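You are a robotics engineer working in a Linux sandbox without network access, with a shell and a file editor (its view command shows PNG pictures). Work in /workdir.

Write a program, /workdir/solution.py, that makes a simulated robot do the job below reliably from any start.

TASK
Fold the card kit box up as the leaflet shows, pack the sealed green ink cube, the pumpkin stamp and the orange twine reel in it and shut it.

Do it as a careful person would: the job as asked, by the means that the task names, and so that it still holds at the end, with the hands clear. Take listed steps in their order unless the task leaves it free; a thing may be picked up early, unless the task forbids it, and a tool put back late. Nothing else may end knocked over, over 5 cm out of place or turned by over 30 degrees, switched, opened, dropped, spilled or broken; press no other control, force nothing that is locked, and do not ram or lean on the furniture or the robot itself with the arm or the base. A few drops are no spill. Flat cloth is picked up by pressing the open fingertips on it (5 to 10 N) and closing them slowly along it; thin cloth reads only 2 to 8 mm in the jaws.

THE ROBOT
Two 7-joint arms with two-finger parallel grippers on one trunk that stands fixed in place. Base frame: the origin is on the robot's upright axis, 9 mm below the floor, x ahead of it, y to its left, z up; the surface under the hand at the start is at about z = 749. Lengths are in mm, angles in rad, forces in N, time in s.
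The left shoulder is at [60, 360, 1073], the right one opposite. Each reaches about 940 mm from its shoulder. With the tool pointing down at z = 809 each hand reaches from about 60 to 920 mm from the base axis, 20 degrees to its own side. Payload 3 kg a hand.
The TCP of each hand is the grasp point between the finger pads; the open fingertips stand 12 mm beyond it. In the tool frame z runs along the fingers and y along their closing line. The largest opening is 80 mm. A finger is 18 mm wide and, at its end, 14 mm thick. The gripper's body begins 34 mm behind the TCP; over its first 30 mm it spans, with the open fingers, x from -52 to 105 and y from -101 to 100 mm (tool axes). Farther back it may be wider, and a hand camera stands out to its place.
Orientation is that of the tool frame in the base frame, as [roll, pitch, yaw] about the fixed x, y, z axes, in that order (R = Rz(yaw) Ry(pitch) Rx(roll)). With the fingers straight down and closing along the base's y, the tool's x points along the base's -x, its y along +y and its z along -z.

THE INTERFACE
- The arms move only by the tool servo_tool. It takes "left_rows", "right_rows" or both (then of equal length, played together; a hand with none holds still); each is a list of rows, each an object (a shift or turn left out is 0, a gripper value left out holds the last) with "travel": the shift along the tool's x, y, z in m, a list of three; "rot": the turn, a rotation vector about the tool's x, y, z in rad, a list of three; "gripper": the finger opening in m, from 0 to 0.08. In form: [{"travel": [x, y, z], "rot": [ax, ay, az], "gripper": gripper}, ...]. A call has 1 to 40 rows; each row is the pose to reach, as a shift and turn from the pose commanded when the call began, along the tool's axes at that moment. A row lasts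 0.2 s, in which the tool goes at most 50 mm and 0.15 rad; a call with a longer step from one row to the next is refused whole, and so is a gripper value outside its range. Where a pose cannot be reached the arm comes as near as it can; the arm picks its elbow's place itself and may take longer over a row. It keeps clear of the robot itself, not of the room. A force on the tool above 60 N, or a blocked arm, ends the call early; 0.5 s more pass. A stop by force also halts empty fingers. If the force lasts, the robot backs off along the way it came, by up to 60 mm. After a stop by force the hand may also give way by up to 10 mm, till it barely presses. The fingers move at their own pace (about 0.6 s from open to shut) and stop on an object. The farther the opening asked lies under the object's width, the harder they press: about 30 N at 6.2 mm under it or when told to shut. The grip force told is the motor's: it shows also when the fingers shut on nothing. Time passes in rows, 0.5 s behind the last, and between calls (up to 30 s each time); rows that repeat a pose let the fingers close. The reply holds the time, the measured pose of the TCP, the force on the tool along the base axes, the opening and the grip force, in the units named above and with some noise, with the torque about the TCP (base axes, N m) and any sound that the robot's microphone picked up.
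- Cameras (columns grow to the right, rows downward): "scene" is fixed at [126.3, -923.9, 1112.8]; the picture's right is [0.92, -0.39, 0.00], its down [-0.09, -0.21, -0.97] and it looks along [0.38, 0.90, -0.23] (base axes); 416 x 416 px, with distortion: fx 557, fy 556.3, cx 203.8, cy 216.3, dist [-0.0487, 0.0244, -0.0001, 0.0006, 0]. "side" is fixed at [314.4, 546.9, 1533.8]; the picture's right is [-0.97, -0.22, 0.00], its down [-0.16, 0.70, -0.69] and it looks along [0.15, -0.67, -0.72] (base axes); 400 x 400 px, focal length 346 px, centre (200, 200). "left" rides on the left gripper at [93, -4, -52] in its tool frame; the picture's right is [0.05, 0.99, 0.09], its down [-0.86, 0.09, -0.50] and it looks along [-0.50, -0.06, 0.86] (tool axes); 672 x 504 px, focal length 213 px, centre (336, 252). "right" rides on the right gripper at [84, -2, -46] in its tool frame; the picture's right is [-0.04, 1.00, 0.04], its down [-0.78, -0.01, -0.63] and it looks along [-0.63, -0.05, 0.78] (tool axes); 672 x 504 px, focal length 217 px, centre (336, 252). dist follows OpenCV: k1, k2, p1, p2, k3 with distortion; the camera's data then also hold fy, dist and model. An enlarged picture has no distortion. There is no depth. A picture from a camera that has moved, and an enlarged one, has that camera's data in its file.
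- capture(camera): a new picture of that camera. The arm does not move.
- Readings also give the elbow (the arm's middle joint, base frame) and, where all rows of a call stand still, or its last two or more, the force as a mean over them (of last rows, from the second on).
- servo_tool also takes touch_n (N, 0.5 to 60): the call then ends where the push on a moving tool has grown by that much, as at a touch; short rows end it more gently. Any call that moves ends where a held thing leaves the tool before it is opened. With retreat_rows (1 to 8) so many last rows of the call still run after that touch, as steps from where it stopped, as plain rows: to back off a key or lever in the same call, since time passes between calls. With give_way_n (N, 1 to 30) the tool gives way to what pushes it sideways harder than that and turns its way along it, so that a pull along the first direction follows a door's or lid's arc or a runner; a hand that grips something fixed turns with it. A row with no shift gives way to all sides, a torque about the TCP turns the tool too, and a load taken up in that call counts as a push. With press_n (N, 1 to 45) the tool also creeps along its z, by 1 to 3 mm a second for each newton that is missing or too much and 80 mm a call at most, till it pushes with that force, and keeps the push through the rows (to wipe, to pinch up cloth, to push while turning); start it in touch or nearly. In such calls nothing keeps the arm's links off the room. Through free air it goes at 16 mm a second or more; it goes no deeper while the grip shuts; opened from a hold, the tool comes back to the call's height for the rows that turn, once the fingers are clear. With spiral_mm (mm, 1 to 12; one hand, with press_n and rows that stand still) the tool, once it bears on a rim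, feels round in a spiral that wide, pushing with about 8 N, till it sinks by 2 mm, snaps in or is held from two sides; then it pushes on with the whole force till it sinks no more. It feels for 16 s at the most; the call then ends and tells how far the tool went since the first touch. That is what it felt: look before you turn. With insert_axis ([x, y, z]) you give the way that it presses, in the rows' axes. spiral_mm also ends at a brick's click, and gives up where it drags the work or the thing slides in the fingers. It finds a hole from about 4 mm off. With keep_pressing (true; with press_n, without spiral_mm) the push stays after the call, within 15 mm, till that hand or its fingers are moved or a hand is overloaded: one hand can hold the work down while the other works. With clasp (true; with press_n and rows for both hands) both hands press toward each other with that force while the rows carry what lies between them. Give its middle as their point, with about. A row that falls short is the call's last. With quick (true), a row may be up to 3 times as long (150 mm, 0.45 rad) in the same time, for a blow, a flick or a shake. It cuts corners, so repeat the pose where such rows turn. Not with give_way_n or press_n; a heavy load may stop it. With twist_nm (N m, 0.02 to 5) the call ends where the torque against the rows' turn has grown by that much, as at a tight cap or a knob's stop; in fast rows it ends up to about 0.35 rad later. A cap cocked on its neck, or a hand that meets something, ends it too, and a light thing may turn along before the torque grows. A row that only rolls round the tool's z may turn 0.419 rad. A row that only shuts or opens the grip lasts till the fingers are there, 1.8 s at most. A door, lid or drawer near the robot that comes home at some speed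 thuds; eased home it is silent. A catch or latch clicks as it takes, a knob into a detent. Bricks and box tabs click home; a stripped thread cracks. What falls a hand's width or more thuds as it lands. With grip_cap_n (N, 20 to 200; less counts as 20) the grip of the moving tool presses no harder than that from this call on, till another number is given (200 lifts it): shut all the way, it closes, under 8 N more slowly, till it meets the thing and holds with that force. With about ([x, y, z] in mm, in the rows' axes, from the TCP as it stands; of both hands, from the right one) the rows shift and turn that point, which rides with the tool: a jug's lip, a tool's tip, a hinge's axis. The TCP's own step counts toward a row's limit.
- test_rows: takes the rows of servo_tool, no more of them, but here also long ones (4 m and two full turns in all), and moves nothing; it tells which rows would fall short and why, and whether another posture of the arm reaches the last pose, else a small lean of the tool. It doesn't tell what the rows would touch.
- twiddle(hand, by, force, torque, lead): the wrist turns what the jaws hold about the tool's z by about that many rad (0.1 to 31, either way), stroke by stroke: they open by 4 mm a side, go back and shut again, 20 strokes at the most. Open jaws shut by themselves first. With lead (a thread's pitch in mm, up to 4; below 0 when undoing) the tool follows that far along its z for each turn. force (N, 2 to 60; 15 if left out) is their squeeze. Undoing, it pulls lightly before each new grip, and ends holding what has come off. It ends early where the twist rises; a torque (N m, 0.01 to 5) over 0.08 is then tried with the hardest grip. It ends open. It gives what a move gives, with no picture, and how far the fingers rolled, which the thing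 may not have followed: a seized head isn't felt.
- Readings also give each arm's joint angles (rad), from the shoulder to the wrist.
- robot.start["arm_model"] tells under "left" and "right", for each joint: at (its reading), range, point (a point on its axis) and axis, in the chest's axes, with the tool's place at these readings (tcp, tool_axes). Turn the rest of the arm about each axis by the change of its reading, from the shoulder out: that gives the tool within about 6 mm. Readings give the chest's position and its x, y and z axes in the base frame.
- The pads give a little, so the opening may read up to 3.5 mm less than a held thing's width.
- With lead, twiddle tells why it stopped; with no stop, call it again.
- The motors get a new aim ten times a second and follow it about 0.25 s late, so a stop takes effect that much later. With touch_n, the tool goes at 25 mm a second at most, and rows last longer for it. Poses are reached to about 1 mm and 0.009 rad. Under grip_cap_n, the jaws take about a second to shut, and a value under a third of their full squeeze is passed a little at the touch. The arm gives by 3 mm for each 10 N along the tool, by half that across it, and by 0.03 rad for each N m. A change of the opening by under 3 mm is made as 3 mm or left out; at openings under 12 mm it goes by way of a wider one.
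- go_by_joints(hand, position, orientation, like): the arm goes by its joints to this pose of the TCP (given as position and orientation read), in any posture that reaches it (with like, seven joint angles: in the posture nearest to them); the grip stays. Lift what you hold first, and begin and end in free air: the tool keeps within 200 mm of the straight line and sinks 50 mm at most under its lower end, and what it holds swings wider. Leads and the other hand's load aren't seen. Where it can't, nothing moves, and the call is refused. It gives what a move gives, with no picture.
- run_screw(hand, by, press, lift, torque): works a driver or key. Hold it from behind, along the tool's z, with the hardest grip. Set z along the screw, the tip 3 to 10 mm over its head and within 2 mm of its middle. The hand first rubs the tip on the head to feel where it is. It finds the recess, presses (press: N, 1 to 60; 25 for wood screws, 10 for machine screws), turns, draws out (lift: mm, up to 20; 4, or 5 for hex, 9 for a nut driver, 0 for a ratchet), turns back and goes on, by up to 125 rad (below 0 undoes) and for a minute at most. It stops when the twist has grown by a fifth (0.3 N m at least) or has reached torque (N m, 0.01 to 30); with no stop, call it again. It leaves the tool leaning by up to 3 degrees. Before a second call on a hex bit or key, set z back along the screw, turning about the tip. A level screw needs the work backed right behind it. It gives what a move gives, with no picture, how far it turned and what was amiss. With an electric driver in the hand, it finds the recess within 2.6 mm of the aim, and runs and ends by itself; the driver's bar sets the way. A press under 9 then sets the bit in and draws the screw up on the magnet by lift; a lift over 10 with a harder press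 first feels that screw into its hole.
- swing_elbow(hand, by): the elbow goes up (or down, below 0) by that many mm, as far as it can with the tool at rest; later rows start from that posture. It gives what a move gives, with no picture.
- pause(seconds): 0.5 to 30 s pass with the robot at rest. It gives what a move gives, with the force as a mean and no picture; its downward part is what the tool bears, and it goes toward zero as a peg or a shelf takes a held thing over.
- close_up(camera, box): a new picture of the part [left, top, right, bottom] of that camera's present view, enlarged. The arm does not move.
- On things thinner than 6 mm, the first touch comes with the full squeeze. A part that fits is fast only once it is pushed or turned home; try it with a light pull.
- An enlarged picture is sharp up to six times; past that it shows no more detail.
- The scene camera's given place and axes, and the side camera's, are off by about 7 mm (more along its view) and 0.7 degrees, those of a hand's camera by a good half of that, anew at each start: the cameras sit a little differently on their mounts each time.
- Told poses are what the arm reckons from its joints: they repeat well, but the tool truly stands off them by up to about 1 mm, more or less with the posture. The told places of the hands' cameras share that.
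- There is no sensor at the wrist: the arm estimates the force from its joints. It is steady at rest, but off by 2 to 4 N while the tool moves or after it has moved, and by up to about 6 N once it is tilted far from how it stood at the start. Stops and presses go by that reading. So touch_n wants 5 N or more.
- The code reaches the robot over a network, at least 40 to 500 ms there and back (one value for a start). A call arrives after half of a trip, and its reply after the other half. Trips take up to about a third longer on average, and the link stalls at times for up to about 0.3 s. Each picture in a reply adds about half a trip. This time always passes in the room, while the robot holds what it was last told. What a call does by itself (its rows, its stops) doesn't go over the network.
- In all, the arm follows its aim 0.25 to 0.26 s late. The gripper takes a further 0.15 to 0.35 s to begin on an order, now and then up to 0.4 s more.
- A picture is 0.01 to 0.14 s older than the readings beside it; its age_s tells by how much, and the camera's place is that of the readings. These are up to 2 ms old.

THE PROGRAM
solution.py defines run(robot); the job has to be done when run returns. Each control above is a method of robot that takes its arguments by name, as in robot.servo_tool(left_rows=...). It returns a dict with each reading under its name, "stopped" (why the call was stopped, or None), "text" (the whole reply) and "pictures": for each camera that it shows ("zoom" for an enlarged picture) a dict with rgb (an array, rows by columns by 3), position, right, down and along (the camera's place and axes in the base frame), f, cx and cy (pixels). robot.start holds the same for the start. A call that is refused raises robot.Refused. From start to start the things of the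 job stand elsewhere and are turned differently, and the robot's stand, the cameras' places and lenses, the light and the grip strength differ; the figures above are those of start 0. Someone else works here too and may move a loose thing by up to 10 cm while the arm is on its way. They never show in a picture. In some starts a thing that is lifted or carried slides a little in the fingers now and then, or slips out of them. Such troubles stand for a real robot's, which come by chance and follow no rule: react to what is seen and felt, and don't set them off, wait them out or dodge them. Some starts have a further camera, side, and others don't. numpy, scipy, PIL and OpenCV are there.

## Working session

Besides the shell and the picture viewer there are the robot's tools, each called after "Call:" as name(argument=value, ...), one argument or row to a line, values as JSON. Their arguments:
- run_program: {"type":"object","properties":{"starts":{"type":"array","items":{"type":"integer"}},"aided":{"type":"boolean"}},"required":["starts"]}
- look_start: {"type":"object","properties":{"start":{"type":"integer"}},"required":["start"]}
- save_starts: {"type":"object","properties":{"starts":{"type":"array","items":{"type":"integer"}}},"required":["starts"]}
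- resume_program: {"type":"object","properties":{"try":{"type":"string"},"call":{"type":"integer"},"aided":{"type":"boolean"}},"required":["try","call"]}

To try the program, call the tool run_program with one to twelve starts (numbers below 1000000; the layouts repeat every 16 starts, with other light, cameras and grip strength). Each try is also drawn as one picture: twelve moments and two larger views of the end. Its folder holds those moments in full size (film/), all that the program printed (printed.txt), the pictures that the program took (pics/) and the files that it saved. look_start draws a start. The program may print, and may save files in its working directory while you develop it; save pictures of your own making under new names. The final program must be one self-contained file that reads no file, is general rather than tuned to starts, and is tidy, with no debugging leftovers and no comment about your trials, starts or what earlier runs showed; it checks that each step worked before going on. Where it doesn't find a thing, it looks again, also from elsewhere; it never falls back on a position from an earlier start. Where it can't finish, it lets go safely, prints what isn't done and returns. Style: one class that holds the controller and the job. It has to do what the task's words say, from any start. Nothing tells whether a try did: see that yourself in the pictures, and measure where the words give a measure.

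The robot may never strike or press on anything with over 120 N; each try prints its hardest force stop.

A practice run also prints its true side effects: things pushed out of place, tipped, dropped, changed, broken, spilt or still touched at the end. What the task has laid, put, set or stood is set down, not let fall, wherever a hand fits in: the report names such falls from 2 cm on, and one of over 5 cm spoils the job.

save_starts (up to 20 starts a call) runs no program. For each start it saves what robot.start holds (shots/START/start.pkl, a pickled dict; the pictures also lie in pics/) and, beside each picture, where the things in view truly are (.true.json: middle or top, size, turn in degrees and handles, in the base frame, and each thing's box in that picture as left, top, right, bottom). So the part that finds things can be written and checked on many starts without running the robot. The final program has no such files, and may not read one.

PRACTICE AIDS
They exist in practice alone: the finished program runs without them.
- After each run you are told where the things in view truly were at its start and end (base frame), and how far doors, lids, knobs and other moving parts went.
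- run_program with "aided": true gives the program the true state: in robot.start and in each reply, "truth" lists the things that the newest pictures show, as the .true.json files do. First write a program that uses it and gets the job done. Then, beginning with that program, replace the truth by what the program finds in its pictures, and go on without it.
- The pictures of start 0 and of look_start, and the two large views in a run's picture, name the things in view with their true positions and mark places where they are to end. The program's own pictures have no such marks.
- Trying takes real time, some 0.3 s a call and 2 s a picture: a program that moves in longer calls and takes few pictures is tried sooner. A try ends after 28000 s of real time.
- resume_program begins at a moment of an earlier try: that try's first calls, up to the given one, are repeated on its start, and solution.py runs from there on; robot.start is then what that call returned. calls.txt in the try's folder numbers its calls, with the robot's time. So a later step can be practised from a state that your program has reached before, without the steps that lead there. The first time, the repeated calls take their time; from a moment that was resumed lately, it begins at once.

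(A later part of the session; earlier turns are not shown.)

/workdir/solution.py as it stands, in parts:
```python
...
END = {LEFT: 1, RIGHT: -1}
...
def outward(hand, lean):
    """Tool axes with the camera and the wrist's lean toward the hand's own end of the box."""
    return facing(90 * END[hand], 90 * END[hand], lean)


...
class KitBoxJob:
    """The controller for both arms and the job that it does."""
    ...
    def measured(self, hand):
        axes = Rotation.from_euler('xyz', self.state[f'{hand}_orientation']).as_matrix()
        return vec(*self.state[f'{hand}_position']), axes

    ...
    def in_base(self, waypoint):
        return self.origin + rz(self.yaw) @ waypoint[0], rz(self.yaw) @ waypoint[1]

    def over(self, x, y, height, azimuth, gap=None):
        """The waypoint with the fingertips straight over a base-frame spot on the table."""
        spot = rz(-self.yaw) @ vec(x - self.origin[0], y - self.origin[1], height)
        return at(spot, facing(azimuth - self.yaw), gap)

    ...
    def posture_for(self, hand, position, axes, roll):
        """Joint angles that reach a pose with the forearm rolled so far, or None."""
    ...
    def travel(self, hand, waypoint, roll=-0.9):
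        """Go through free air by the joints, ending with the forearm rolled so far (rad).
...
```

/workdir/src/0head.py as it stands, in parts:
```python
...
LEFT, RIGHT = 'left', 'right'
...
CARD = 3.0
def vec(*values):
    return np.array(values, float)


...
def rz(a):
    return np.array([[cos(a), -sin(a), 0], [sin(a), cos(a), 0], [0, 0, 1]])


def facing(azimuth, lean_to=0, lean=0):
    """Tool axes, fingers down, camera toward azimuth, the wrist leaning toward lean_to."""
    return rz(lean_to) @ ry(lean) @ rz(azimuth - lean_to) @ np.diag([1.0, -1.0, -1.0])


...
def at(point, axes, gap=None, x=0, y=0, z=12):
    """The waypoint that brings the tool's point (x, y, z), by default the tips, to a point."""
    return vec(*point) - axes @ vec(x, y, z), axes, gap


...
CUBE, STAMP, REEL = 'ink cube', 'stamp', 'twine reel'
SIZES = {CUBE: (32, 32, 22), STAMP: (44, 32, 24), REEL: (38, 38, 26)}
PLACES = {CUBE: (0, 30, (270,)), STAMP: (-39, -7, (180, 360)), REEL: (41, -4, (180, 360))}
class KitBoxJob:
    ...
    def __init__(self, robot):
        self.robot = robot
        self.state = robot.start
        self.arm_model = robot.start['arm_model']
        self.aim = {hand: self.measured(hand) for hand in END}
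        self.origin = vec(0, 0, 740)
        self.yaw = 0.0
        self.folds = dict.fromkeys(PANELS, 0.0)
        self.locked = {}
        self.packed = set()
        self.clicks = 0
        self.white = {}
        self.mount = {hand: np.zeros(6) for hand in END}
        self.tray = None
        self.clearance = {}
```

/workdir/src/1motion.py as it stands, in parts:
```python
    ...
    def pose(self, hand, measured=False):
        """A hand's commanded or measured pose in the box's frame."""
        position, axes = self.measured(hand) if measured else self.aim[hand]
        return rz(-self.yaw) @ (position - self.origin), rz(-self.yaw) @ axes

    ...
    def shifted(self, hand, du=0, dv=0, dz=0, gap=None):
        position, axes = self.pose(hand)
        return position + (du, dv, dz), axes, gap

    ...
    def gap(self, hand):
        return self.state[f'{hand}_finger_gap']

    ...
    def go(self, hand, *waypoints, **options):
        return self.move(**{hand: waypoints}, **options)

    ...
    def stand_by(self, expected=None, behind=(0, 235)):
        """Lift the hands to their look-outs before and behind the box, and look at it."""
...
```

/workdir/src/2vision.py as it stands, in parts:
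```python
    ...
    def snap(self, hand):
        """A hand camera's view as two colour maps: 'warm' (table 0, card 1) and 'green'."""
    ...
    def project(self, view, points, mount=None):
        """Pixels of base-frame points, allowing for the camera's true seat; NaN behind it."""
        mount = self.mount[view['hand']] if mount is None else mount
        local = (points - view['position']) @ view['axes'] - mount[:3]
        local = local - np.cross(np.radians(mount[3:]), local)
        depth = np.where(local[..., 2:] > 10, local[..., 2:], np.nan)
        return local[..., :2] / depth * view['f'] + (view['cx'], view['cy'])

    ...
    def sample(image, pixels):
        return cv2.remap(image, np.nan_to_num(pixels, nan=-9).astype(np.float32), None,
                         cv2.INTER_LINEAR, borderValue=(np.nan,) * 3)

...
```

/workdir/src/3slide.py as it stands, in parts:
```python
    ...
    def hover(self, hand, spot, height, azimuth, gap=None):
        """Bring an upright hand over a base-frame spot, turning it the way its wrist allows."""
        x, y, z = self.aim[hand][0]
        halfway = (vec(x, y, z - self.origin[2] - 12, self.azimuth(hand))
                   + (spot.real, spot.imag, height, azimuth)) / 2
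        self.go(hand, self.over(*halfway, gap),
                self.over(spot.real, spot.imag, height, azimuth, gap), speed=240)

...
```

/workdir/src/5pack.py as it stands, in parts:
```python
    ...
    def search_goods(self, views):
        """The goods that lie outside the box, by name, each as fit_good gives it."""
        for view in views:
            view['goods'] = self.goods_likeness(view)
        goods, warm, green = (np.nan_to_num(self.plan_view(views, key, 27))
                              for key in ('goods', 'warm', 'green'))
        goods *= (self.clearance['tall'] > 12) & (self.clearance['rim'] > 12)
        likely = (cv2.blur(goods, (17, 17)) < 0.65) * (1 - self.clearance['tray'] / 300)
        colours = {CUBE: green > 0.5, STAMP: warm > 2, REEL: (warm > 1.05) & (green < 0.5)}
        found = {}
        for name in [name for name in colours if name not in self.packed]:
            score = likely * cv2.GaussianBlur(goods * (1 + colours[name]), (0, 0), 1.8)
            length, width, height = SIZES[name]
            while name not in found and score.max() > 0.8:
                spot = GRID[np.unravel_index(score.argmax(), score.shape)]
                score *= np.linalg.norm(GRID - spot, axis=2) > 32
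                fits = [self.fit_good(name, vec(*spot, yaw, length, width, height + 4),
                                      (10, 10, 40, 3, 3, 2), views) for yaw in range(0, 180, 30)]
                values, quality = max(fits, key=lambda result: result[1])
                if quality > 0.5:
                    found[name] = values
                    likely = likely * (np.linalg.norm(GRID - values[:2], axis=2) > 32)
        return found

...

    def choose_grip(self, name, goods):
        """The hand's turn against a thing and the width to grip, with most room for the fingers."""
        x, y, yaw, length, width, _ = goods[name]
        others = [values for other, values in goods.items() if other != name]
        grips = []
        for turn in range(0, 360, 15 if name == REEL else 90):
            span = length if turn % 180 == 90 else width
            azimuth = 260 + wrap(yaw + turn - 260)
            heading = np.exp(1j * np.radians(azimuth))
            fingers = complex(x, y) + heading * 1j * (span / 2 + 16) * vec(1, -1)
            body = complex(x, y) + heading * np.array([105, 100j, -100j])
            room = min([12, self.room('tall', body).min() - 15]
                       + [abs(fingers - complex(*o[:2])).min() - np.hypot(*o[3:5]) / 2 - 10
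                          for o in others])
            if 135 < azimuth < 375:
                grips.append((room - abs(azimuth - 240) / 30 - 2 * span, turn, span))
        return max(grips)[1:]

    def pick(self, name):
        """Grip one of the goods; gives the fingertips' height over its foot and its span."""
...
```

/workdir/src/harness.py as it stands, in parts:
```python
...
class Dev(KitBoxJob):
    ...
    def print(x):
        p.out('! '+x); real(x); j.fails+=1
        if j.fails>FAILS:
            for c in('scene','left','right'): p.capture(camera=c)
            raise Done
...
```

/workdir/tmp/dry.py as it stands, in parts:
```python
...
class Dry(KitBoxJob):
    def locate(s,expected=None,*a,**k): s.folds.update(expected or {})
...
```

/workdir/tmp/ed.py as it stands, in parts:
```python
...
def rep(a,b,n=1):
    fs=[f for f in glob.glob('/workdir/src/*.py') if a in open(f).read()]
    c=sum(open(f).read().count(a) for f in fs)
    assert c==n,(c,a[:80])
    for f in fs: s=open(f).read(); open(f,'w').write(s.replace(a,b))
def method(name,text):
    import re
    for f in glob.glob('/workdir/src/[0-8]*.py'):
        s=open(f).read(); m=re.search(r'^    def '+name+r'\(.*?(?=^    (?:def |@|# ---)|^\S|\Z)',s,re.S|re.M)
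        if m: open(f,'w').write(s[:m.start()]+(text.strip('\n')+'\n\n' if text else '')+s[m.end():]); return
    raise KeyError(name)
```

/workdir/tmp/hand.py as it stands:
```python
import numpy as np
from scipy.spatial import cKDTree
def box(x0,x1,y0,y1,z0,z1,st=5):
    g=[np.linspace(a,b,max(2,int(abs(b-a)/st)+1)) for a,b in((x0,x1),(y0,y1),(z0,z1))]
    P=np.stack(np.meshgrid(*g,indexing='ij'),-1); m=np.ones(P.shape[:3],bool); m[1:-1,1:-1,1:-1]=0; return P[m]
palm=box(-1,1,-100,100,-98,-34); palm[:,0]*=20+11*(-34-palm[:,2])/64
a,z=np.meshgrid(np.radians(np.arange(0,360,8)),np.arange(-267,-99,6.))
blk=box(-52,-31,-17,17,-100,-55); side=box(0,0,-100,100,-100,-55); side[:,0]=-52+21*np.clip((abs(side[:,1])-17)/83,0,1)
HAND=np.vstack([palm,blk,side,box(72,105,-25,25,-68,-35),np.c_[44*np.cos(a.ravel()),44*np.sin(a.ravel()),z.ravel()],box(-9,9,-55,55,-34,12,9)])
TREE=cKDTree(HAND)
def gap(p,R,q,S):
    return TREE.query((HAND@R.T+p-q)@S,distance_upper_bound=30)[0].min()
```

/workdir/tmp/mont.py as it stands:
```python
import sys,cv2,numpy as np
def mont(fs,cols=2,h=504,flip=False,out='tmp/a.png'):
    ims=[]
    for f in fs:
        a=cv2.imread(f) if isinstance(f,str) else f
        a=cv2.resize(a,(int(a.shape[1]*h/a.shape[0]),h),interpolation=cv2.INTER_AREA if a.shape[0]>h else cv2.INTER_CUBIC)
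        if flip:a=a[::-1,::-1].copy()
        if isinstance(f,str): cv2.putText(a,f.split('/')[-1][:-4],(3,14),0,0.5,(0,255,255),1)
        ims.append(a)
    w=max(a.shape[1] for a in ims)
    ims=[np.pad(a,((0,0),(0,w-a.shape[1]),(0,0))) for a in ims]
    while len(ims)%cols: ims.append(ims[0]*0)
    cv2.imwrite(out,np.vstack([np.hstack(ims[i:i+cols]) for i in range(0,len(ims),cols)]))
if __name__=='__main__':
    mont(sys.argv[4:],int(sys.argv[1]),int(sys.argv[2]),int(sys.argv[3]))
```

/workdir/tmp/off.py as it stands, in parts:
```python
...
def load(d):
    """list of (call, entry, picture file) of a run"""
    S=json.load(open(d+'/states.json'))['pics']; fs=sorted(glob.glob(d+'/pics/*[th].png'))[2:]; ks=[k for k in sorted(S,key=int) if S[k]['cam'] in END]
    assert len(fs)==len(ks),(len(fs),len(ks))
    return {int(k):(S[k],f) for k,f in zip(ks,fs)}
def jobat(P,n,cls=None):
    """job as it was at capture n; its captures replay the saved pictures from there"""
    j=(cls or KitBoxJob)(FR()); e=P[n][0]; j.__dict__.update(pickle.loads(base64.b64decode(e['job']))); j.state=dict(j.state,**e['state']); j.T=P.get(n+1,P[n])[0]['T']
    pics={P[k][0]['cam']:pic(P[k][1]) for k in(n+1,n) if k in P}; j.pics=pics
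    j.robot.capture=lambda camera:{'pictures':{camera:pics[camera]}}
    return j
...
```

```bash
cd /workdir && cat tmp/l tmp/c tmp/s tmp/ed.py; sed -n '/^# 10/,$p' runs/078_start104/log.txt | cut -c1-170 | head -90; cat tmp/dry.py
```

```text
#!/bin/bash
# tmp/l RUN [pattern]
for d in /workdir/runs/$1*; do echo "== ${d##*/}"; grep -E "${2:-^[#~!]}" $d/log.txt | cut -c1-${W:-200}; done
#!/bin/bash
# tmp/c RUN START pattern before [max]
echo "== $2"; grep -m ${5:-9} -B $4 -E "$3" /workdir/runs/$1_start$2/log.txt | sed -E 's/ (cube|stamp|reel)\[[^]]*\]//g; s/\(the readings.*//; s/the force on the tool passed its limit//' | cut -c1-${W:-150}
#!/bin/bash
# tmp/s RUN START from_regex n : n lines from first match
echo "== $2"; grep -m1 -A $4 -E "$3" /workdir/runs/$1_start$2/log.txt | sed -E 's/ (cube|stamp|reel)\[[^]]*\]//g; s/\(the readings.*//; s/the force on the tool passed its limit//; s/ w-?[0-9]\.[0-9]//g; s/^([0-9]+ [a-z]{3,6})[a-z_]*:[0-9]+/\1/; s/([0-9])\.[0-9]?([] ])/\1\2/g' | cut -c1-${W:-130}
import glob
def rep(a,b,n=1):
    fs=[f for f in glob.glob('/workdir/src/*.py') if a in open(f).read()]
    c=sum(open(f).read().count(a) for f in fs)
    assert c==n,(c,a[:80])
    for f in fs: s=open(f).read(); open(f,'w').write(s.replace(a,b))
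def method(name,text):
    import re
    for f in glob.glob('/workdir/src/[0-8]*.py'):
        s=open(f).read(); m=re.search(r'^    def '+name+r'\(.*?(?=^    (?:def |@|# ---)|^\S|\Z)',s,re.S|re.M)
        if m: open(f,'w').write(s[:m.start()]+(text.strip('\n')+'\n\n' if text else '')+s[m.end():]); return
    raise KeyError(name)
# 10 pack('ink cube',) call 469 t785 elbow552
470 hover:709 r[-58.3 -233.4 176.8] F[2 0 -2] g79.4 w-1.0 |
472 hover:709 r[-57.5 -234. 176.8] F[1 1 1] g79.4 w-0.6 |
~ ink cube [345.8 -112.8 110.3 34.1 34.6 26.]
~ stamp [431.4 -100.1 -17.8 42.1 30.8 27.4]
~ twine reel [527.8 -75.3 -0.9 37.3 37.6 30.5]
474 hover:709 r[-156.6 -242.5 67.1] F[2 2 -1] g79.4 w-1.1 |
476 pick:1219 r[-154. -241.4 50.2] F[3 2 0] g52.4 w-1.2 |
477 pick:1220 r[-154.1 -241.7 25.1] F[2 2 0] g52.4 w-1.3 |
478 pick:1222 r[-154.2 -241.8 25.] F[3 1 -2] g33.8 w-1.3 |
479 pack:1234 r[-153.6 -241.7 71.3] F[1 -1 -3] g33.8 w-1.0 |
480 hover:709 r[-0.1 29.8 71.4] F[0 0 -2] g33.2 w-1.0 |
~ locate q0.68 at[547.4 237.8 732.6] -14.5 Rbe=88 Lbe=88 bw=46 lid=14 Rw=49 Lw=55 fl=89
483 pack:1234 r[-20.7 -88.7 83.4] F[1 2 -2] g33.2 w-1.0 |
484 hover:709 r[-0.1 29.8 84.] F[3 0 1] g33.2 w-0.9 |
~ locate q0.97 at[547. 234.1 732.6] -13.9 Rbe=88 Lbe=88 bw=43 lid=23 Rw=46 Lw=48 fl=89
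487 pack:1242 r[-0.2 30.3 39.2] F[2 1 0] g33.2 w-0.9 |
488 pack:1243 r[-0.3 30.6 38.] F[0 0 0] g33.2 w-0.9 |
! pack: the ink cube was not set down on the floor of the box
489 let_go:1350 r[-0.4 30.2 37.6] F[1 1 0] g33.2 w-0.9 |
490 let_go:1351 r[-0.4 30.3 37.6] F[1 1 0] g51.1 w-0.9 |
491 release:311 r[-0.2 30. 45.8] F[2 0 1] g51.1 w-0.9 |
492 release:311 l[-68.9 115.5 170.7] F[-1 1 1] g80.0 w-0.9 |
493 let_go:1353 l[-69. 115.8 171.7] F[-1 0 0] g80.0 w-0.9 r[ 0.1 30. 109.9] F[2 1 -1] g51.1 w-0.9 |
494 stand_by:324 l[ 0.1 235.1 161.2] F[-1 -2 1] g80.0 w-0.9 r[ 0.4 -75.7 132.] F[2 -1 -1] g80.0 w-0.9 |
~ locate q1.00 at[546.8 232.1 732.6] -13.8 Rbe=88 Lbe=88 bw=44 lid=19 Rw=46 Lw=50 fl=89
497 hover:709 r[-18.5 -353.9 176.3] F[2 1 -1] g80.0 w-0.9 |
499 hover:709 r[-17.8 -353.8 176.9] F[2 1 1] g80.0 w-0.4 |
~ ink cube [527.9 -73.2 26.8 34.3 30.8 27.8]
~ stamp [431.6 -99.9 -17.5 42. 30.6 27.3]
501 hover:709 r[ 54.9 -301.8 66.4] F[0 0 -2] g80.0 w-0.9 |
503 pick:1219 r[ 55. -303.5 50.1] F[1 2 -1] g52.1 w-0.9 |
504 pick:1220 r[ 55.2 -303.7 25.6] F[1 0 -2] g49.0 w-1.0 |
505 pick:1222 r[ 55.4 -303.8 25.6] F[1 0 -2] g36.3 w-1.0 |
506 pack:1234 r[ 55. -303.8 71.4] F[3 1 0] g36.3 w-0.9 |
507 hover:709 r[-0.3 29.2 72.2] F[3 1 0] g36.3 w-0.9 |
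~ locate q0.99 at[546.7 232.1 732.6] -13.7 Rbe=88 Lbe=87 bw=44 lid=17 Rw=47 Lw=49 fl=89
510 pack:1242 r[-0.8 30.5 46.6] F[0 -2 14] g36.3 w-0.9 |
511 pack:1243 r[-0.6 30.3 46.8] F[2 0 1] g36.3 w-0.9 |
! pack: the ink cube was not set down on the floor of the box
512 let_go:1350 r[-0.6 30.2 46.9] F[2 1 0] g36.3 w-0.9 |
513 let_go:1351 r[-0.9 29.4 46.9] F[2 1 -1] g54.2 w-0.9 |
514 release:311 r[-1.5 28.7 53.9] F[1 2 -1] g54.2 w-0.9 |
515 release:311 l[ 0.5 237. 169.9] F[0 0 1] g80.0 w-0.9 |
516 let_go:1353 l[ 0.6 236.8 170.7] F[-1 -1 2] g80.0 w-0.9 r[-0.8 28.7 109.8] F[1 2 0] g54.2 w-0.8 |
517 stand_by:324 l[ 0.3 235.8 161.3] F[-1 1 1] g80.0 w-0.9 r[ 0.2 -76.2 132.4] F[4 0 1] g80.0 w-0.9 |
~ locate q1.00 at[547.5 233.2 732.6] -13.9 Rbe=88 Lbe=87 bw=46 lid=15 Rw=47 Lw=49 fl=91
520 hover:709 r[-20.8 -354. 177.6] F[1 2 0] g80.0 w-0.8 |
522 hover:709 r[-20.3 -354.7 177.8] F[3 1 -1] g80.0 w-0.3 |
~ ink cube [431.6 -99.9 -17.5 41.4 30.9 26.8]
524 hover:709 r[-34.1 -351.4 67.] F[3 0 -1] g80.0 w-0.8 |
526 pick:1219 r[-33.6 -352.5 50.] F[1 1 -1] g52.1 w-0.8 |
527 pick:1220 r[-33.7 -352.6 25.5] F[-2 2 -1] g49.0 w-0.9 |
528 pick:1222 r[-33.7 -352.6 25.7] F[-2 2 -1] g31.6 w-0.9 |
529 pack:1234 r[-33.7 -352.3 71.7] F[3 3 -1] g31.6 w-0.7 |
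530 hover:709 r[-0.4 29. 70.9] F[0 2 -2] g31.3 w-0.8 |
~ locate q1.00 at[548.1 235.1 732.6] -13.8 Rbe=87 Lbe=87 bw=43 lid=14 Rw=44 Lw=49 fl=90
533 pack:1242 r[0.9 31.1 49.4] F[2 1 19] g31.6 w-0.8 |
534 pack:1243 r[0.5 30.5 49.6] F[3 0 0] g31.6 w-0.8 |
! pack: the ink cube was not set down on the floor of the box
535 let_go:1350 r[0.1 29.8 49.8] F[3 0 1] g31.6 w-0.8 |
536 let_go:1351 r[-0.2 28.8 49.8] F[2 1 -2] g49.6 w-0.8 |
537 release:311 r[-0. 28.4 56.9] F[1 1 -2] g49.6 w-0.8 |
538 release:311 l[-1.1 231.9 170.2] F[-3 -1 2] g80.0 w-0.9 |
539 let_go:1353 l[-0.8 231.6 171.1] F[-3 -1 3] g80.0 w-0.9 r[-0.7 28.4 109.2] F[1 0 -2] g49.6 w-0.8 |
540 stand_by:324 l[-0.1 234.4 161.9] F[-1 -1 1] g80.0 w-0.9 r[-0.2 -76.9 132.2] F[2 1 1] g80.0 w-0.8 |
~ locate q1.00 at[553.6 254.1 732.6] -15.1 Rbe=87 Lbe=87 bw=34 lid=19 Rw=44 Lw=49 fl=95
543 hover:709 r[-11.3 -375.6 175.6] F[1 0 -1] g80.0 w-0.7 |
545 hover:709 r[-11.2 -375.8 176.1] F[3 1 0] g80.0 w-0.2 |
547 hover:709 r[ -5.4 -188.2 211.4] F[1 0 0] g80.0 w-0.8 |
549 hover:709 r[ -5.2 -187.8 211.4] F[2 1 -1] g80.0 w-0.5 |
551 hover:709 r[-68.8 -392.5 291.9] F[2 2 -1] g80.0 w-0.7 |
553 hover:709 r[-68.6 -392.3 291.5] F[4 1 -1] g80.0 w-0.4 |
! pack: the ink cube was not found
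555 release:311 r[-68.7 -392.1 299.6] F[2 0 -1] g80.0 w-0.4 |
556 release:311 l[-5.6 215.8 169.9] F[-1 -1 1] g80.0 w-0.9 |
557 let_go:1353 l[-5.9 214.9 171.] F[-1 0 0] g80.0 w-0.9 r[-68.5 -392.2 300.2] F[1 0 -1] g80.0 w-0.4 |
558 stand_by:324 l[-0.1 234.5 161.9] F[-3 1 0] g80.0 w-0.9 r[-1.9 -75.9 130.7] F[1 0 -1] g80.0 w0.7 |
! refused travel:280 it found no way there; nothing moved
! pack: it found no way there; nothing moved
559 release:311 r[-1.8 -75.2 139.4] F[1 2 -1] g80.0 w0.6 |
560 release:311 l[-0.1 234.6 170.] F[-2 1 2] g80.0 w-0.9 |
561 let_go:1353 l[-0.2 234.6 170.9] F[-2 2 0] g80.0 w-0.9 r[-1.8 -75. 140.4] F[2 1 -1] g80.0 w0.6 |
! Not done: packing the ink cube, packing the stamp, packing the twine reel, shutting the box.
# end t892 elbow584
"""dry run against a fake robot with min-norm IK; vision stubbed.  dry.py [x y [first last]]"""
from off import *
import hand,traceback,arm
Rot=Rotation
class Fake:
    class Refused(Exception): pass
    def __init__(s): s.start=pickle.load(open('/workdir/shots/1/start.pkl','rb')); s.st=dict(s.start); s.t=0; s.n=0; s.M={}
    def rep(s,**k): s.n+=1; return dict(s.st,**{**dict(text='heard: click, click',stopped=None),**k})
    def note(s,kind,val,more=''):
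        fs=[f for f in traceback.extract_stack() if f.filename=='<string>' and f.name not in('run','go','move','attempt','shut','fold_front')]; key=(fs[0].name,kind)
        if key not in s.M or val<s.M[key][0]: s.M[key]=(round(val),more,fs[0].lineno)
    def servo_tool(s,**k):
        W=[]; names=[f.name for f in traceback.extract_stack()]
        for h in END:
            R=Rot.from_euler('xyz',s.st[h+'_orientation']); n=len(k.get('left_rows') or k['right_rows'])
            W.append([(s.st[h+'_position']+R.apply(x['travel'])*1000,(R*Rot.from_rotvec(x['rot'])).as_matrix()) for x in k.get(h+'_rows',[dict(travel=[0,0,0],rot=[0,0,0])]*n)])
        for ab in zip(*W):
            for h,w in zip(END,ab):
                if h+'_rows' in k:
                    q,e=arm.follow(s.job,h,s.st[h+'_joint angles'],*w); s.st[h+'_joint angles']=list(q)
                    if e>.01: s.note('reach',-e*300,h)
            if np.linalg.norm(ab[0][0]-ab[1][0])<330:
                g=hand.gap(*ab[0],*ab[1]); a=arm.gap(s.job,s.st['left_joint angles'],s.st['right_joint angles'])
                if g<6: s.note('hands',g)
                if a[0]<LIM: s.note('arms',a[0],a[1]+'-'+a[2])
            y=arm.frames(s.job,LEFT,s.st['left_joint angles'])[3][1][1]
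            if y>585: s.note('elbow',-y)
        for h,w in zip(END,W):
            if h+'_rows' in k:
                r=k[h+'_rows']; s.st[h+'_position']=list(w[-1][0]); s.st[h+'_orientation']=list(Rot.from_matrix(w[-1][1]).as_euler('xyz'))
                P=np.array([[0,0,0]]+[x['travel'] for x in r]); Q=Rot.from_rotvec([[0,0,0]]+[x['rot'] for x in r])
                assert np.linalg.norm(np.diff(P,axis=0),axis=1).max()<=.05 and (Q[:-1].inv()*Q[1:]).magnitude().max()<=.15,'step too long'
                assert all(0<=x.get('gripper',0)<=.08 for x in r); json.dumps(r)
                s.st[h+'_finger_gap']=34
        s.t+=n*.2+.7
        return s.rep(text='as much as was asked',stopped='x') if 'touch_n' in k and 'pick' not in names else s.rep()
    def go_by_joints(s,hand,position,orientation,like=None):
        json.dumps([position,orientation,like])
        if like is None: s.note('noik',0,hand)
        else: s.st[hand+'_joint angles']=like
        s.st[hand+'_position']=position; s.st[hand+'_orientation']=orientation; s.t+=2; return s.rep()
    def capture(s,camera): return s.rep()
class Dry(KitBoxJob):
    def locate(s,expected=None,*a,**k): s.folds.update(expected or {})
    def calibrate(s,v): return 1
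    def work_place(s): return s.goal
    def search_blank(s,v): s.origin[:2]=460,200; s.yaw=10; return True
    def search_tray(s,v): s.tray=vec(489,-88,-98); return True
    def map_table(s,v): s.clearance={k:np.full(GRID.shape[:2],500.) for k in('tray','tall','rim')}
    def search_goods(s,v): return {n:vec(400+80*i,-100,20,*SIZES[n]) for i,n in enumerate(SIZES)}
    def fit_good(s,n,v,*a): return v,1
    def force(s,h):
        f=sys._getframe(1)
        return f.f_locals['away']*20 if f.f_code.co_name=='pry' and 'w' in f.f_locals else vec(0,0,0)
LIM=20
def dry(x=525,y=130,first=0,last=99):
    r=Fake(); r.job=j=Dry(r); j.goal=complex(x,y)
    if first: j.origin[:2]=x,y; j.search_tray(0); j.map_table(0); j.travel(LEFT,at((0,235,150),facing(90))); j.travel(RIGHT,at((0,-75,120),facing(270))); r.M={}
    for st in j.steps()[first:last+1]: j.attempt(*st[1:])
    print('dry %d,%d: %.0f s, %d calls;'%(x,y,r.t,r.n),'; '.join(f'{k[0]}:{v[2]} {k[1]} {v[0]} {v[1]}' for k,v in r.M.items()))
if __name__=='__main__': dry(*map(int,sys.argv[1:]))
```

```bash
cd /workdir && grep -B3 '^# 10' runs/078_start104/log.txt | cut -c1-170; cat > tmp/t24.py <<'E'
from off import *
d='/workdir/runs/078_start104'; P=load(d)
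ims=[]
for n in (475,481,482,486,495,496):
    im=cv2.imread(P[n][1]); print(n,P[n][0]['cam'])
    ims.append(im[130:470,130:560])
mont(ims,3,430,out='/workdir/tmp/a.png')
E
cd tmp && python3 t24.py; sed -n '487,492p' ../runs/078_start104/calls.txt | cut -c1-250
```

```text
466 stand_by:324 l[-0.1 235.7 162.] F[0 -2 2] g80.0 w-0.1 r[-0.3 -76.2 132.2] F[2 0 -1] g79.4 w-1.0 |
467 travel:280 l[ 0.2 234.9 162.] F[-1 -1 0] g80.0 w-0.9 |
~ locate q1.00 at[504.8 127.2 732.6] -0.5 Rbe=88 Lbe=88 bw=44 lid=14 Rw=50 Lw=49 fl=91
# 10 pack('ink cube',) call 469 t785 elbow552
475 right
481 left
482 right
486 right
495 left
496 right
487 806.0 s servo_tool
488 807.0 s servo_tool
489 808.1 s servo_tool
490 809.8 s servo_tool
491 810.8 s servo_tool
492 811.8 s servo_tool
```

View /workdir/tmp/a.png

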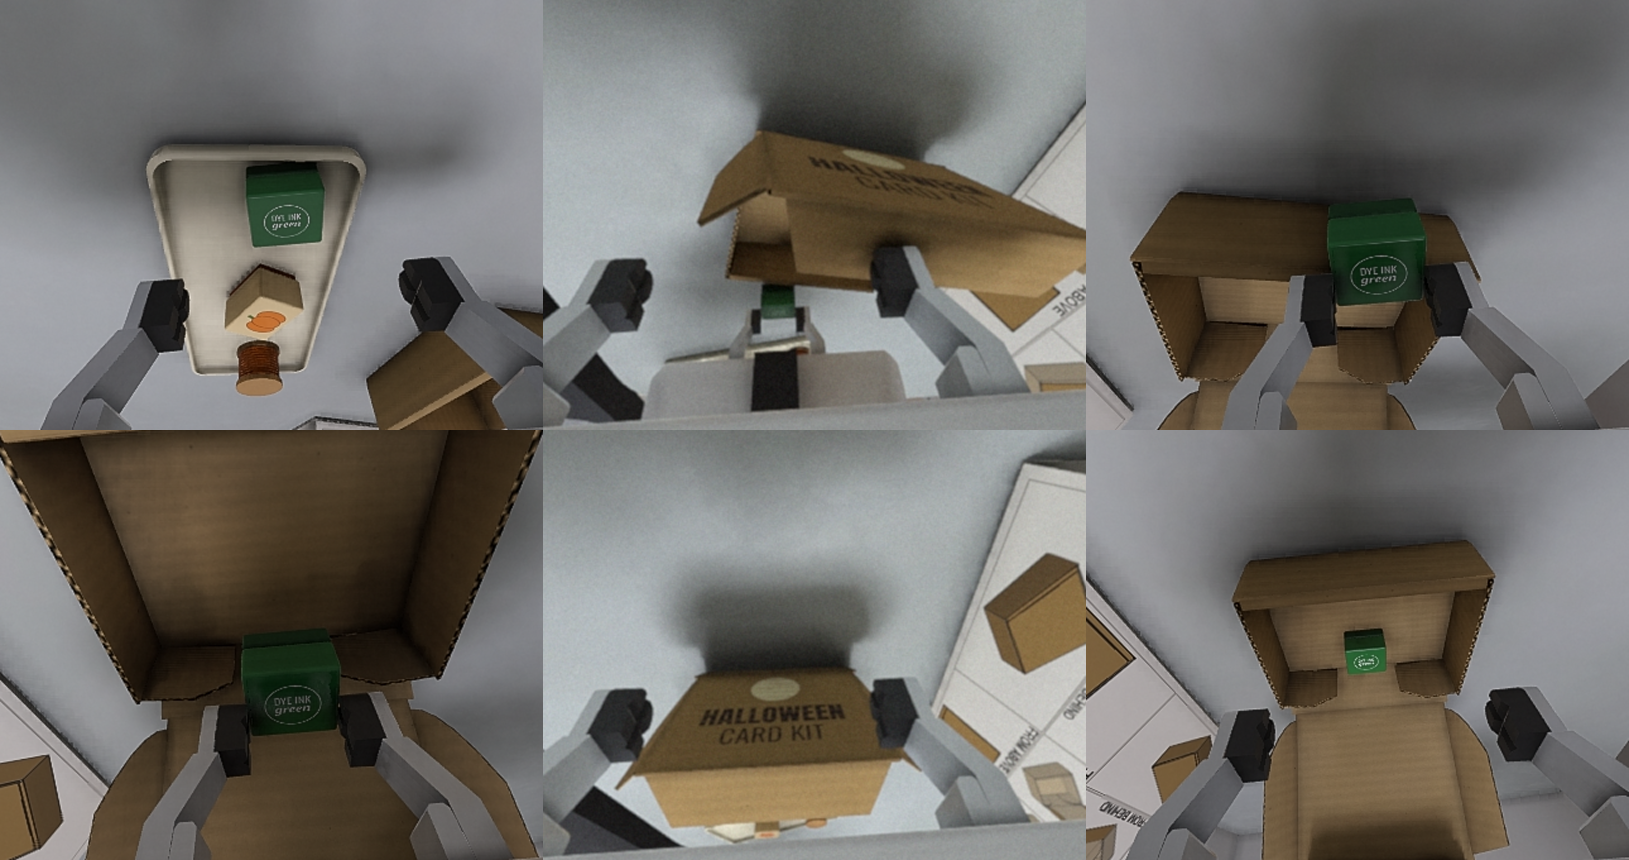

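```bash
cd /workdir
cat > tmp/e.py <<'E'
from ed import *
rep("        self.packed = set()\n","        self.lifted = set()\n        self.packed = {}\n")
rep("""        colours = {CUBE: green > 0.5, STAMP: warm > 2, REEL: (warm > 1.05) & (green < 0.5)}
""","""        colours = {CUBE: 2 * (green > 0.5), STAMP: 1 + (warm > 2),
                   REEL: 1 + ((warm > 1.05) & (green < 0.5))}
""")
rep("goods * (1 + colours[name])","goods * colours[name]")
rep("    def choose_grip(self, name, goods):",'''    def search_box(self, name):
        """The spot u + iv in the box where a thing's own colour shows, or None."""
        view = self.snap(RIGHT)
        u, v = np.meshgrid(np.arange(-60, 61, 2), np.arange(-52, 51, 2))
        level = self.origin + np.dstack([u, v, np.full(u.shape, 24)]) @ rz(self.yaw).T
        key, limit = ('green', 0.5) if name == CUBE else ('warm', 2.6)
        spots = (u + 1j * v)[self.sample(view[key], self.project(view, level)) > limit]
        for other in self.packed.values():
            spots = spots[abs(spots - other) > 24]
        return spots.mean() if len(spots) > 25 else None

    def choose_grip(self, name, goods):''')
method('pack','''
    def free_place(self, name):
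        """A thing's own place in the box or, if another lies too near it, the roomiest one."""
        def room(place):
            u, v, azimuths = place
            jaws = complex(u, v) + np.exp(1j * np.radians(azimuths[0] + 90)) * vec(-20, 0, 20)
            return min([38] + [abs(jaws - other).min() for other in self.packed.values()])

        return max([PLACES[name], *PLACES.values()], key=room)

    def pack(self, name):
        """Carry one of the goods over the wall and set it down on the box's floor.

        The way is high enough for a thing that has slid down to the very fingertips.
        """
        def require_held():
            if self.gap(RIGHT) < 15:
                raise RuntimeError(f'the {name} slipped out of the fingers')

        def raise_tips(height):
            self.go(RIGHT, self.shifted(RIGHT, dz=height + 12 - self.pose(RIGHT)[0][2]), speed=100)
            require_held()

        spot = self.search_box(name) if name in self.lifted else None
        if spot is not None:
            self.packed[name] = spot
            return
        foot, span = self.pick(name)
        self.lifted.add(name)
        u, v, azimuths = self.free_place(name)
        azimuth = min(azimuths, key=lambda a: abs(a - self.azimuth(RIGHT)))
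        for _ in range(3):
            raise_tips(SIZES[name][2] + 50)
            spot = self.origin + rz(self.yaw) @ (u, v, 0)
            self.hover(RIGHT, complex(*spot[:2]), SIZES[name][2] + 50, azimuth + self.yaw)
            raise_tips(foot + 49)
            self.locate()
            if np.linalg.norm(self.pose(RIGHT)[0][:2] - (u, v)) < 6:
                break
        else:
            raise RuntimeError('the box does not stay in its place')
        self.go(RIGHT, at((u, v, SIZES[name][2] + CARD + 8), facing(azimuth)), speed=80)
        landed = self.go(RIGHT, at((u, v, foot - 5), facing(azimuth)), speed=20, touch_n=7)
        require_held()
        if not landed:
            raise RuntimeError(f'the floor of the box was not felt under the {name}')
        self.go(RIGHT, self.shifted(RIGHT, gap=max(self.gap(RIGHT), span) + 12), rest=3)
        self.packed[name] = complex(u, v)
        self.go(RIGHT, self.shifted(RIGHT, dz=35), self.shifted(RIGHT, 0, -15, 60), speed=100)
        self.stand_by()
''')
E
cd tmp && python3 e.py && cat > t25.py <<'E'
from off import *
for d in sorted(glob.glob('/workdir/runs/07[78]_start*')):
    P=load(d); S=json.load(open(d+'/states.json'))['steps']; o=d[-12:]
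    for st in '10','11','12','13':
        if st not in S: continue
        j=jobat(P,S[st][0]-1); v=j.snap(RIGHT)
        u, w = np.meshgrid(np.arange(-60, 61, 2), np.arange(-52, 51, 2))
        level = j.origin + np.dstack([u, w, np.full(u.shape, 24)]) @ rz(j.yaw).T
        W=j.sample(v['warm'], j.project(v, level)); G=j.sample(v['green'], j.project(v, level))
        o+=f" |g{(G>.5).sum()} w{[int((W>t).sum()) for t in (2,2.3,2.6,3)]}"
        if st>'10':
            names=list(PLACES); i=int(st)-11; j.packed={n:complex(*PLACES[n][:2]) for n in names[:i]}
            s=j.search_box(names[i]); o+=' None' if s is None else f' {s.real:.0f},{s.imag:.0f}'
    print(o)
E
python3 t25.py; ls ../runs/078_start98; grep -B6 -A3 -m1 '^! pack' ../runs/078_start98/log.txt | cut -c1-200
```

```text
/077_start25 |g0 w[0, 0, 0, 0] |g343 w[0, 0, 0, 0] 0,22 |g344 w[113, 92, 75, 17] -42,-0 |g334 w[228, 201, 167, 62] 36,-29
/077_start27 |g0 w[1, 0, 0, 0] |g384 w[0, 0, 0, 0] 1,21 |g382 w[115, 101, 86, 66] -39,-5 |g383 w[256, 208, 173, 115] 35,-26
/077_start28 |g0 w[0, 0, 0, 0] |g402 w[0, 0, 0, 0] 2,23 |g386 w[130, 110, 88, 55] -36,-3 |g398 w[250, 215, 171, 95] 29,-25
/077_start29 |g0 w[0, 0, 0, 0] |g335 w[0, 0, 0, 0] 0,20 |g340 w[109, 90, 85, 63] -43,-5 |g336 w[253, 207, 187, 165] 36,-25
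/077_start30 |g0 w[0, 0, 0, 0] |g371 w[0, 0, 0, 0] -1,21 |g357 w[109, 98, 88, 66] -41,-3 |g356 w[250, 226, 193, 148] 32,-24
/077_start31 |g0 w[1, 0, 0, 0] |g375 w[0, 0, 0, 0] 1,18 |g375 w[109, 104, 101, 82] -40,-2 |g369 w[245, 217, 187, 132] 32,-24
078_start100 |g0 w[0, 0, 0, 0] |g429 w[0, 0, 0, 0] 1,21 |g423 w[125, 108, 103, 99] -40,0 |g438 w[281, 251, 216, 194] 33,-28
078_start102 |g0 w[0, 0, 0, 0] |g386 w[0, 0, 0, 0] 1,20 |g382 w[121, 102, 93, 75] -42,-5 |g387 w[257, 221, 196, 173] 36,-25
078_start104 |g0 w[0, 0, 0, 0]
078_start106 |g0 w[0, 0, 0, 0] |g405 w[0, 0, 0, 0] 1,21 |g399 w[92, 76, 18, 0] None |g385 w[157, 105, 29, 0] None
/078_start96 |g0 w[0, 0, 0, 0] |g339 w[0, 0, 0, 0] 0,18 |g336 w[124, 109, 92, 85] -37,-1 |g332 w[298, 270, 234, 196] 37,-25
/078_start97 |g0 w[0, 0, 0, 0] |g432 w[0, 0, 0, 0] 2,18 |g435 w[127, 99, 90, 82] -40,-1 |g424 w[249, 209, 173, 119] 34,-27
/078_start98 |g0 w[0, 0, 0, 0] |g377 w[0, 0, 0, 0] 1,21 |g363 w[88, 80, 61, 6] -39,-6 |g362 w[211, 181, 138, 25] 33,-25
calls.txt
film
film.png
log.txt
pics
printed.txt
solution.py
states.json
368 pack:1234 l[-0.3 235.5 161.8] F[1 -1 0] g80.0 w-0.9 |
369 pack:1234 r[ 43.7 -260.7 65.7] F[0 1 1] g0.1 w-1.2 |
370 hover:709 r[-39.3 -6.4 65.9] F[1 -4 2] g0.1 w-1.3 |
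~ locate q0.99 at[523.6 126.2 741.4] -0.1 Rbe=89 Lbe=86 bw=43 lid=17 Rw=50 Lw=44 fl=92
373 pack:1242 r[-39.4 -6.8 33.1] F[0 0 0] g0.1 w-1.3 |
374 pack:1243 r[-38.6 -7.1 14.9] F[-2 -1 3] g0.1 w-1.3 |
! pack: the stamp was not set down on the floor of the box
375 release:311 r[-39.2 -7.1 22.3] F[-1 -1 1] g0.1 w-1.3 |
376 release:311 l[ 0.1 234.4 170.5] F[-1 -1 0] g80.0 w-0.9 |
377 let_go:1353 l[ 0.5 234.6 171.3] F[1 0 0] g80.0 w-0.9 r[-39. -6.9 109.8] F[0 2 -1] g0.1 w-1.2 |
```

```bash
cd /workdir && sed -i "s/('warm', 2.6)/('warm', 2.15)/" src/5pack.py && python3 - <<'E'
import glob,json
s=''.join(open(f).read() for f in sorted(glob.glob('/workdir/src/[0-8]*.py')))
job=json.load(open('runs/078_start104/states.json'))['pics']['554']['job']
s+=f'''
import pickle,base64
def run(robot):
    j=KitBoxJob(robot); j.__dict__.update(pickle.loads(base64.b64decode({job!r})))
    j.aim={{h:j.measured(h) for h in END}}
    p=at((0,-75,120),outward(RIGHT,5),80)
    print(j.state['right_joint angles'])
    for r in (0.3,-0.3,-0.9): print(r,j.posture_for(RIGHT,*j.in_base(p),r))
    for r in (-0.9,-0.3,-0.9):
        try: j.travel(RIGHT,p,r); print('ok',r,j.state['right_joint angles'])
        except Exception as e: print(r,e)
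'''
open('solution.py','w').write(s)
E
```

```text
(no output)
```

Call:
resume_program(
  try="078_start104",
  call=558,
)

```text
start 104: the program ran to its end; ended at 889 s after 3 calls; force stops 0; side effects: none; picture: runs/079_start104/film.png
truly, at the start (base frame, mm): card kit box middle [489.0, 222.0, 734.0], turned 147.0 degrees; sealed green ink cube middle [346.0, -113.0, 748.0], turned 110.0 degrees; card kit box inside top [488.0, 221.0, 735.0], turned 147.0 degrees; pumpkin stamp middle [431.0, -99.0, 749.0], turned 163.0 degrees; orange twine reel middle [527.0, -75.0, 750.0], turned 121.0 degrees; card kit box right front ear middle [455.0, 349.0, 734.0], turned to -0.0 degrees (shut 90.0, open 0.0); kit goods tray middle [442.0, -103.0, 738.0], turned -77.0 degrees; card kit box front wall middle [536.0, 295.0, 734.0], turned to -0.0 degrees (shut 90.0, open 0.0); card kit box wall top middle [549.0, 316.0, 734.0], turned to -0.0 degrees (shut 90.0, open 0.0); card kit box inner wall middle [562.0, 335.0, 734.0], turned to 0.0 degrees (shut 90.0, open 0.0); card kit box right side middle [407.0, 275.0, 734.0], turned to 0.0 degrees (shut 90.0, open 0.0); card kit box left front ear middle [618.0, 244.0, 734.0], turned to -0.0 degrees (shut 90.0, open 0.0); card kit box left lid wing middle [469.0, 31.0, 734.0], turned to 0.0 degrees (shut 90.0, open 0.0); card kit box right back ear middle [360.0, 202.0, 734.0], turned to 0.0 degrees (shut 90.0, open 0.0); card kit box left side middle [570.0, 169.0, 734.0], turned to 0.0 degrees (shut 90.0, open 0.0); card kit box back wall middle [441.0, 149.0, 734.0], turned to -0.0 degrees (shut 90.0, open 0.0)
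truly, at the end (base frame, mm): card kit box middle [553.0, 254.0, 734.0], turned -15.0 degrees; sealed green ink cube middle [556.0, 269.0, 747.0], turned 167.0 degrees; card kit box inside top [554.0, 256.0, 735.0], turned -15.0 degrees; pumpkin stamp middle [556.0, 265.0, 770.0], turned -104.0 degrees; orange twine reel middle [566.0, 308.0, 757.0], turned 158.0 degrees; card kit box lid flap middle [595.0, 411.0, 864.0], turned to 91.7 degrees (shut 90.0, open 0.0); card kit box wall top middle [537.0, 193.0, 776.0], turned to 81.1 degrees (shut 90.0, open 0.0); card kit box inner wall middle [538.0, 197.0, 756.0], turned to 97.8 degrees (shut 90.0, open 0.0); card kit box front wall middle [536.0, 190.0, 755.0], turned to 89.3 degrees (shut 90.0, open 0.0); card kit box left front ear middle [487.0, 206.0, 755.0], turned to 89.5 degrees (shut 90.0, open 0.0); card kit box right front ear middle [586.0, 180.0, 755.0], turned to 89.5 degrees (shut 90.0, open 0.0); card kit box lid middle [589.0, 388.0, 807.0], turned to 16.5 degrees (shut 90.0, open 0.0); card kit box left side middle [479.0, 274.0, 755.0], turned to 88.5 degrees (shut 90.0, open 0.0); card kit box right lid wing middle [667.0, 359.0, 815.0], turned to 46.4 degrees (shut 90.0, open 0.0); card kit box right side middle [628.0, 234.0, 755.0], turned to 88.5 degrees (shut 90.0, open 0.0); card kit box left lid wing middle [508.0, 402.0, 815.0], turned to 47.1 degrees (shut 90.0, open 0.0)
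truly, parts that move: card kit box right front ear turns from 90 (shut) to 0 (open) degrees: -0 at the start, -0 to 112.9 on the way, 89.5 at the end; card kit box front wall turns from 90 (shut) to 0 (open) degrees: -0 at the start, -0 to 90.8 on the way, 89.3 at the end; card kit box wall top turns from 90 (shut) to 0 (open) degrees: -0 at the start, -0 to 98 on the way, 81.1 at the end; card kit box inner wall turns from 90 (shut) to 0 (open) degrees: 0 at the start, -9.9 to 108.2 on the way, 97.8 at the end; card kit box right side turns from 90 (shut) to 0 (open) degrees: 0 at the start, 0 to 112 on the way, 88.5 at the end; card kit box left front ear turns from 90 (shut) to 0 (open) degrees: -0 at the start, -0 to 112.6 on the way, 89.5 at the end; card kit box left lid wing turns from 90 (shut) to 0 (open) degrees: 0 at the start, 0 to 95.7 on the way, 47.1 at the end; card kit box right back ear turns from 90 (shut) to 0 (open) degrees: 0 at the start, 0 to 162.2 on the way, 86.1 at the end
[-1.792, -0.852, 2.508, 1.532, 0.653, 0.892, -0.824]
0.3 [ 1.06125253  0.74642568 -0.26205844  1.55577694  0.3         0.79893315
 -0.63769561]
-0.3 [ 0.53717386  0.76626147  0.37334805  1.55710683 -0.3         0.79815824
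 -0.30079381]
-0.9 [ 0.136302    1.02477587  0.94902754  1.50763743 -0.9         1.00121542
 -0.01453027]
-0.9 it found no way there; nothing moved
-0.3 it found no way there; nothing moved
-0.9 it found no way there; nothing moved
```

```bash
cd /workdir && python3 - <<'E'
import glob,json
s=''.join(open(f).read() for f in sorted(glob.glob('/workdir/src/[0-8]*.py')))
job=json.load(open('runs/078_start104/states.json'))['pics']['554']['job']
s+=f'''
import pickle,base64
def run(robot):
    j=KitBoxJob(robot); j.__dict__.update(pickle.loads(base64.b64decode({job!r})))
    j.aim={{h:j.measured(h) for h in END}}
    p=at((0,-75,120),outward(RIGHT,5),80)
    def t(tag,f):
        try: f(); print('ok',tag,j.state['right_joint angles']); return 1
        except Exception as e: print(tag,e)
    if not t('home',lambda:j.travel(RIGHT,j.over(480,-300,340,180),0)):
        t('hover',lambda:j.hover(RIGHT,480-300j,340,180))
        t('home',lambda:j.travel(RIGHT,j.over(480,-300,340,180),0))
    t('p',lambda:j.travel(RIGHT,p))
    tray=complex(*j.tray[:2])
    for sp,h in((tray,165),(tray+90,260)):
        for az in 270,180: t((h,az),lambda:j.hover(RIGHT,sp,h,az))
    t('back',lambda:j.go(RIGHT,p))
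    t('p',lambda:j.travel(RIGHT,p))
'''
open('solution.py','w').write(s)
E
cd tmp; python3 - <<'E'
import json,glob
for d in sorted(glob.glob('/workdir/runs/07[78]_start*')):
    S=json.load(open(d+'/states.json')); P=S['pics']
    print(d[-8:],[ (h[0],min(P[k]['state'][h+'_joint angles'][1] for k in P if int(k)>a and int(k)<b)) for h,a,b in(('left',6,S['steps']['1'][0]),('left',S['steps']['1'][0],9999),('right',S['steps']['1'][0],9999))])
E
```

```text
_start25 [('l', -0.808), ('l', 0.545), ('r', 0.672)]
_start27 [('l', -0.342), ('l', 0.463), ('r', 0.642)]
_start28 [('l', -0.023), ('l', 0.545), ('r', 0.536)]
_start29 [('l', 0.056), ('l', 0.529), ('r', 0.681)]
_start30 [('l', -0.003), ('l', 0.524), ('r', 0.284)]
_start31 [('l', 0.002), ('l', 0.513), ('r', 0.628)]
start100 [('l', -0.049), ('l', 0.524), ('r', 0.379)]
start102 [('l', -0.058), ('l', 0.524), ('r', 0.635)]
start104 [('l', -0.808), ('l', 0.503), ('r', 0.127)]
start106 [('l', 0.026), ('l', 0.536), ('r', 0.599)]
_start96 [('l', 0.01), ('l', 0.545), ('r', 0.115)]
_start97 [('l', -0.26), ('l', 0.38), ('r', 0.401)]
_start98 [('l', 0.058), ('l', 0.536), ('r', 0.585)]
```

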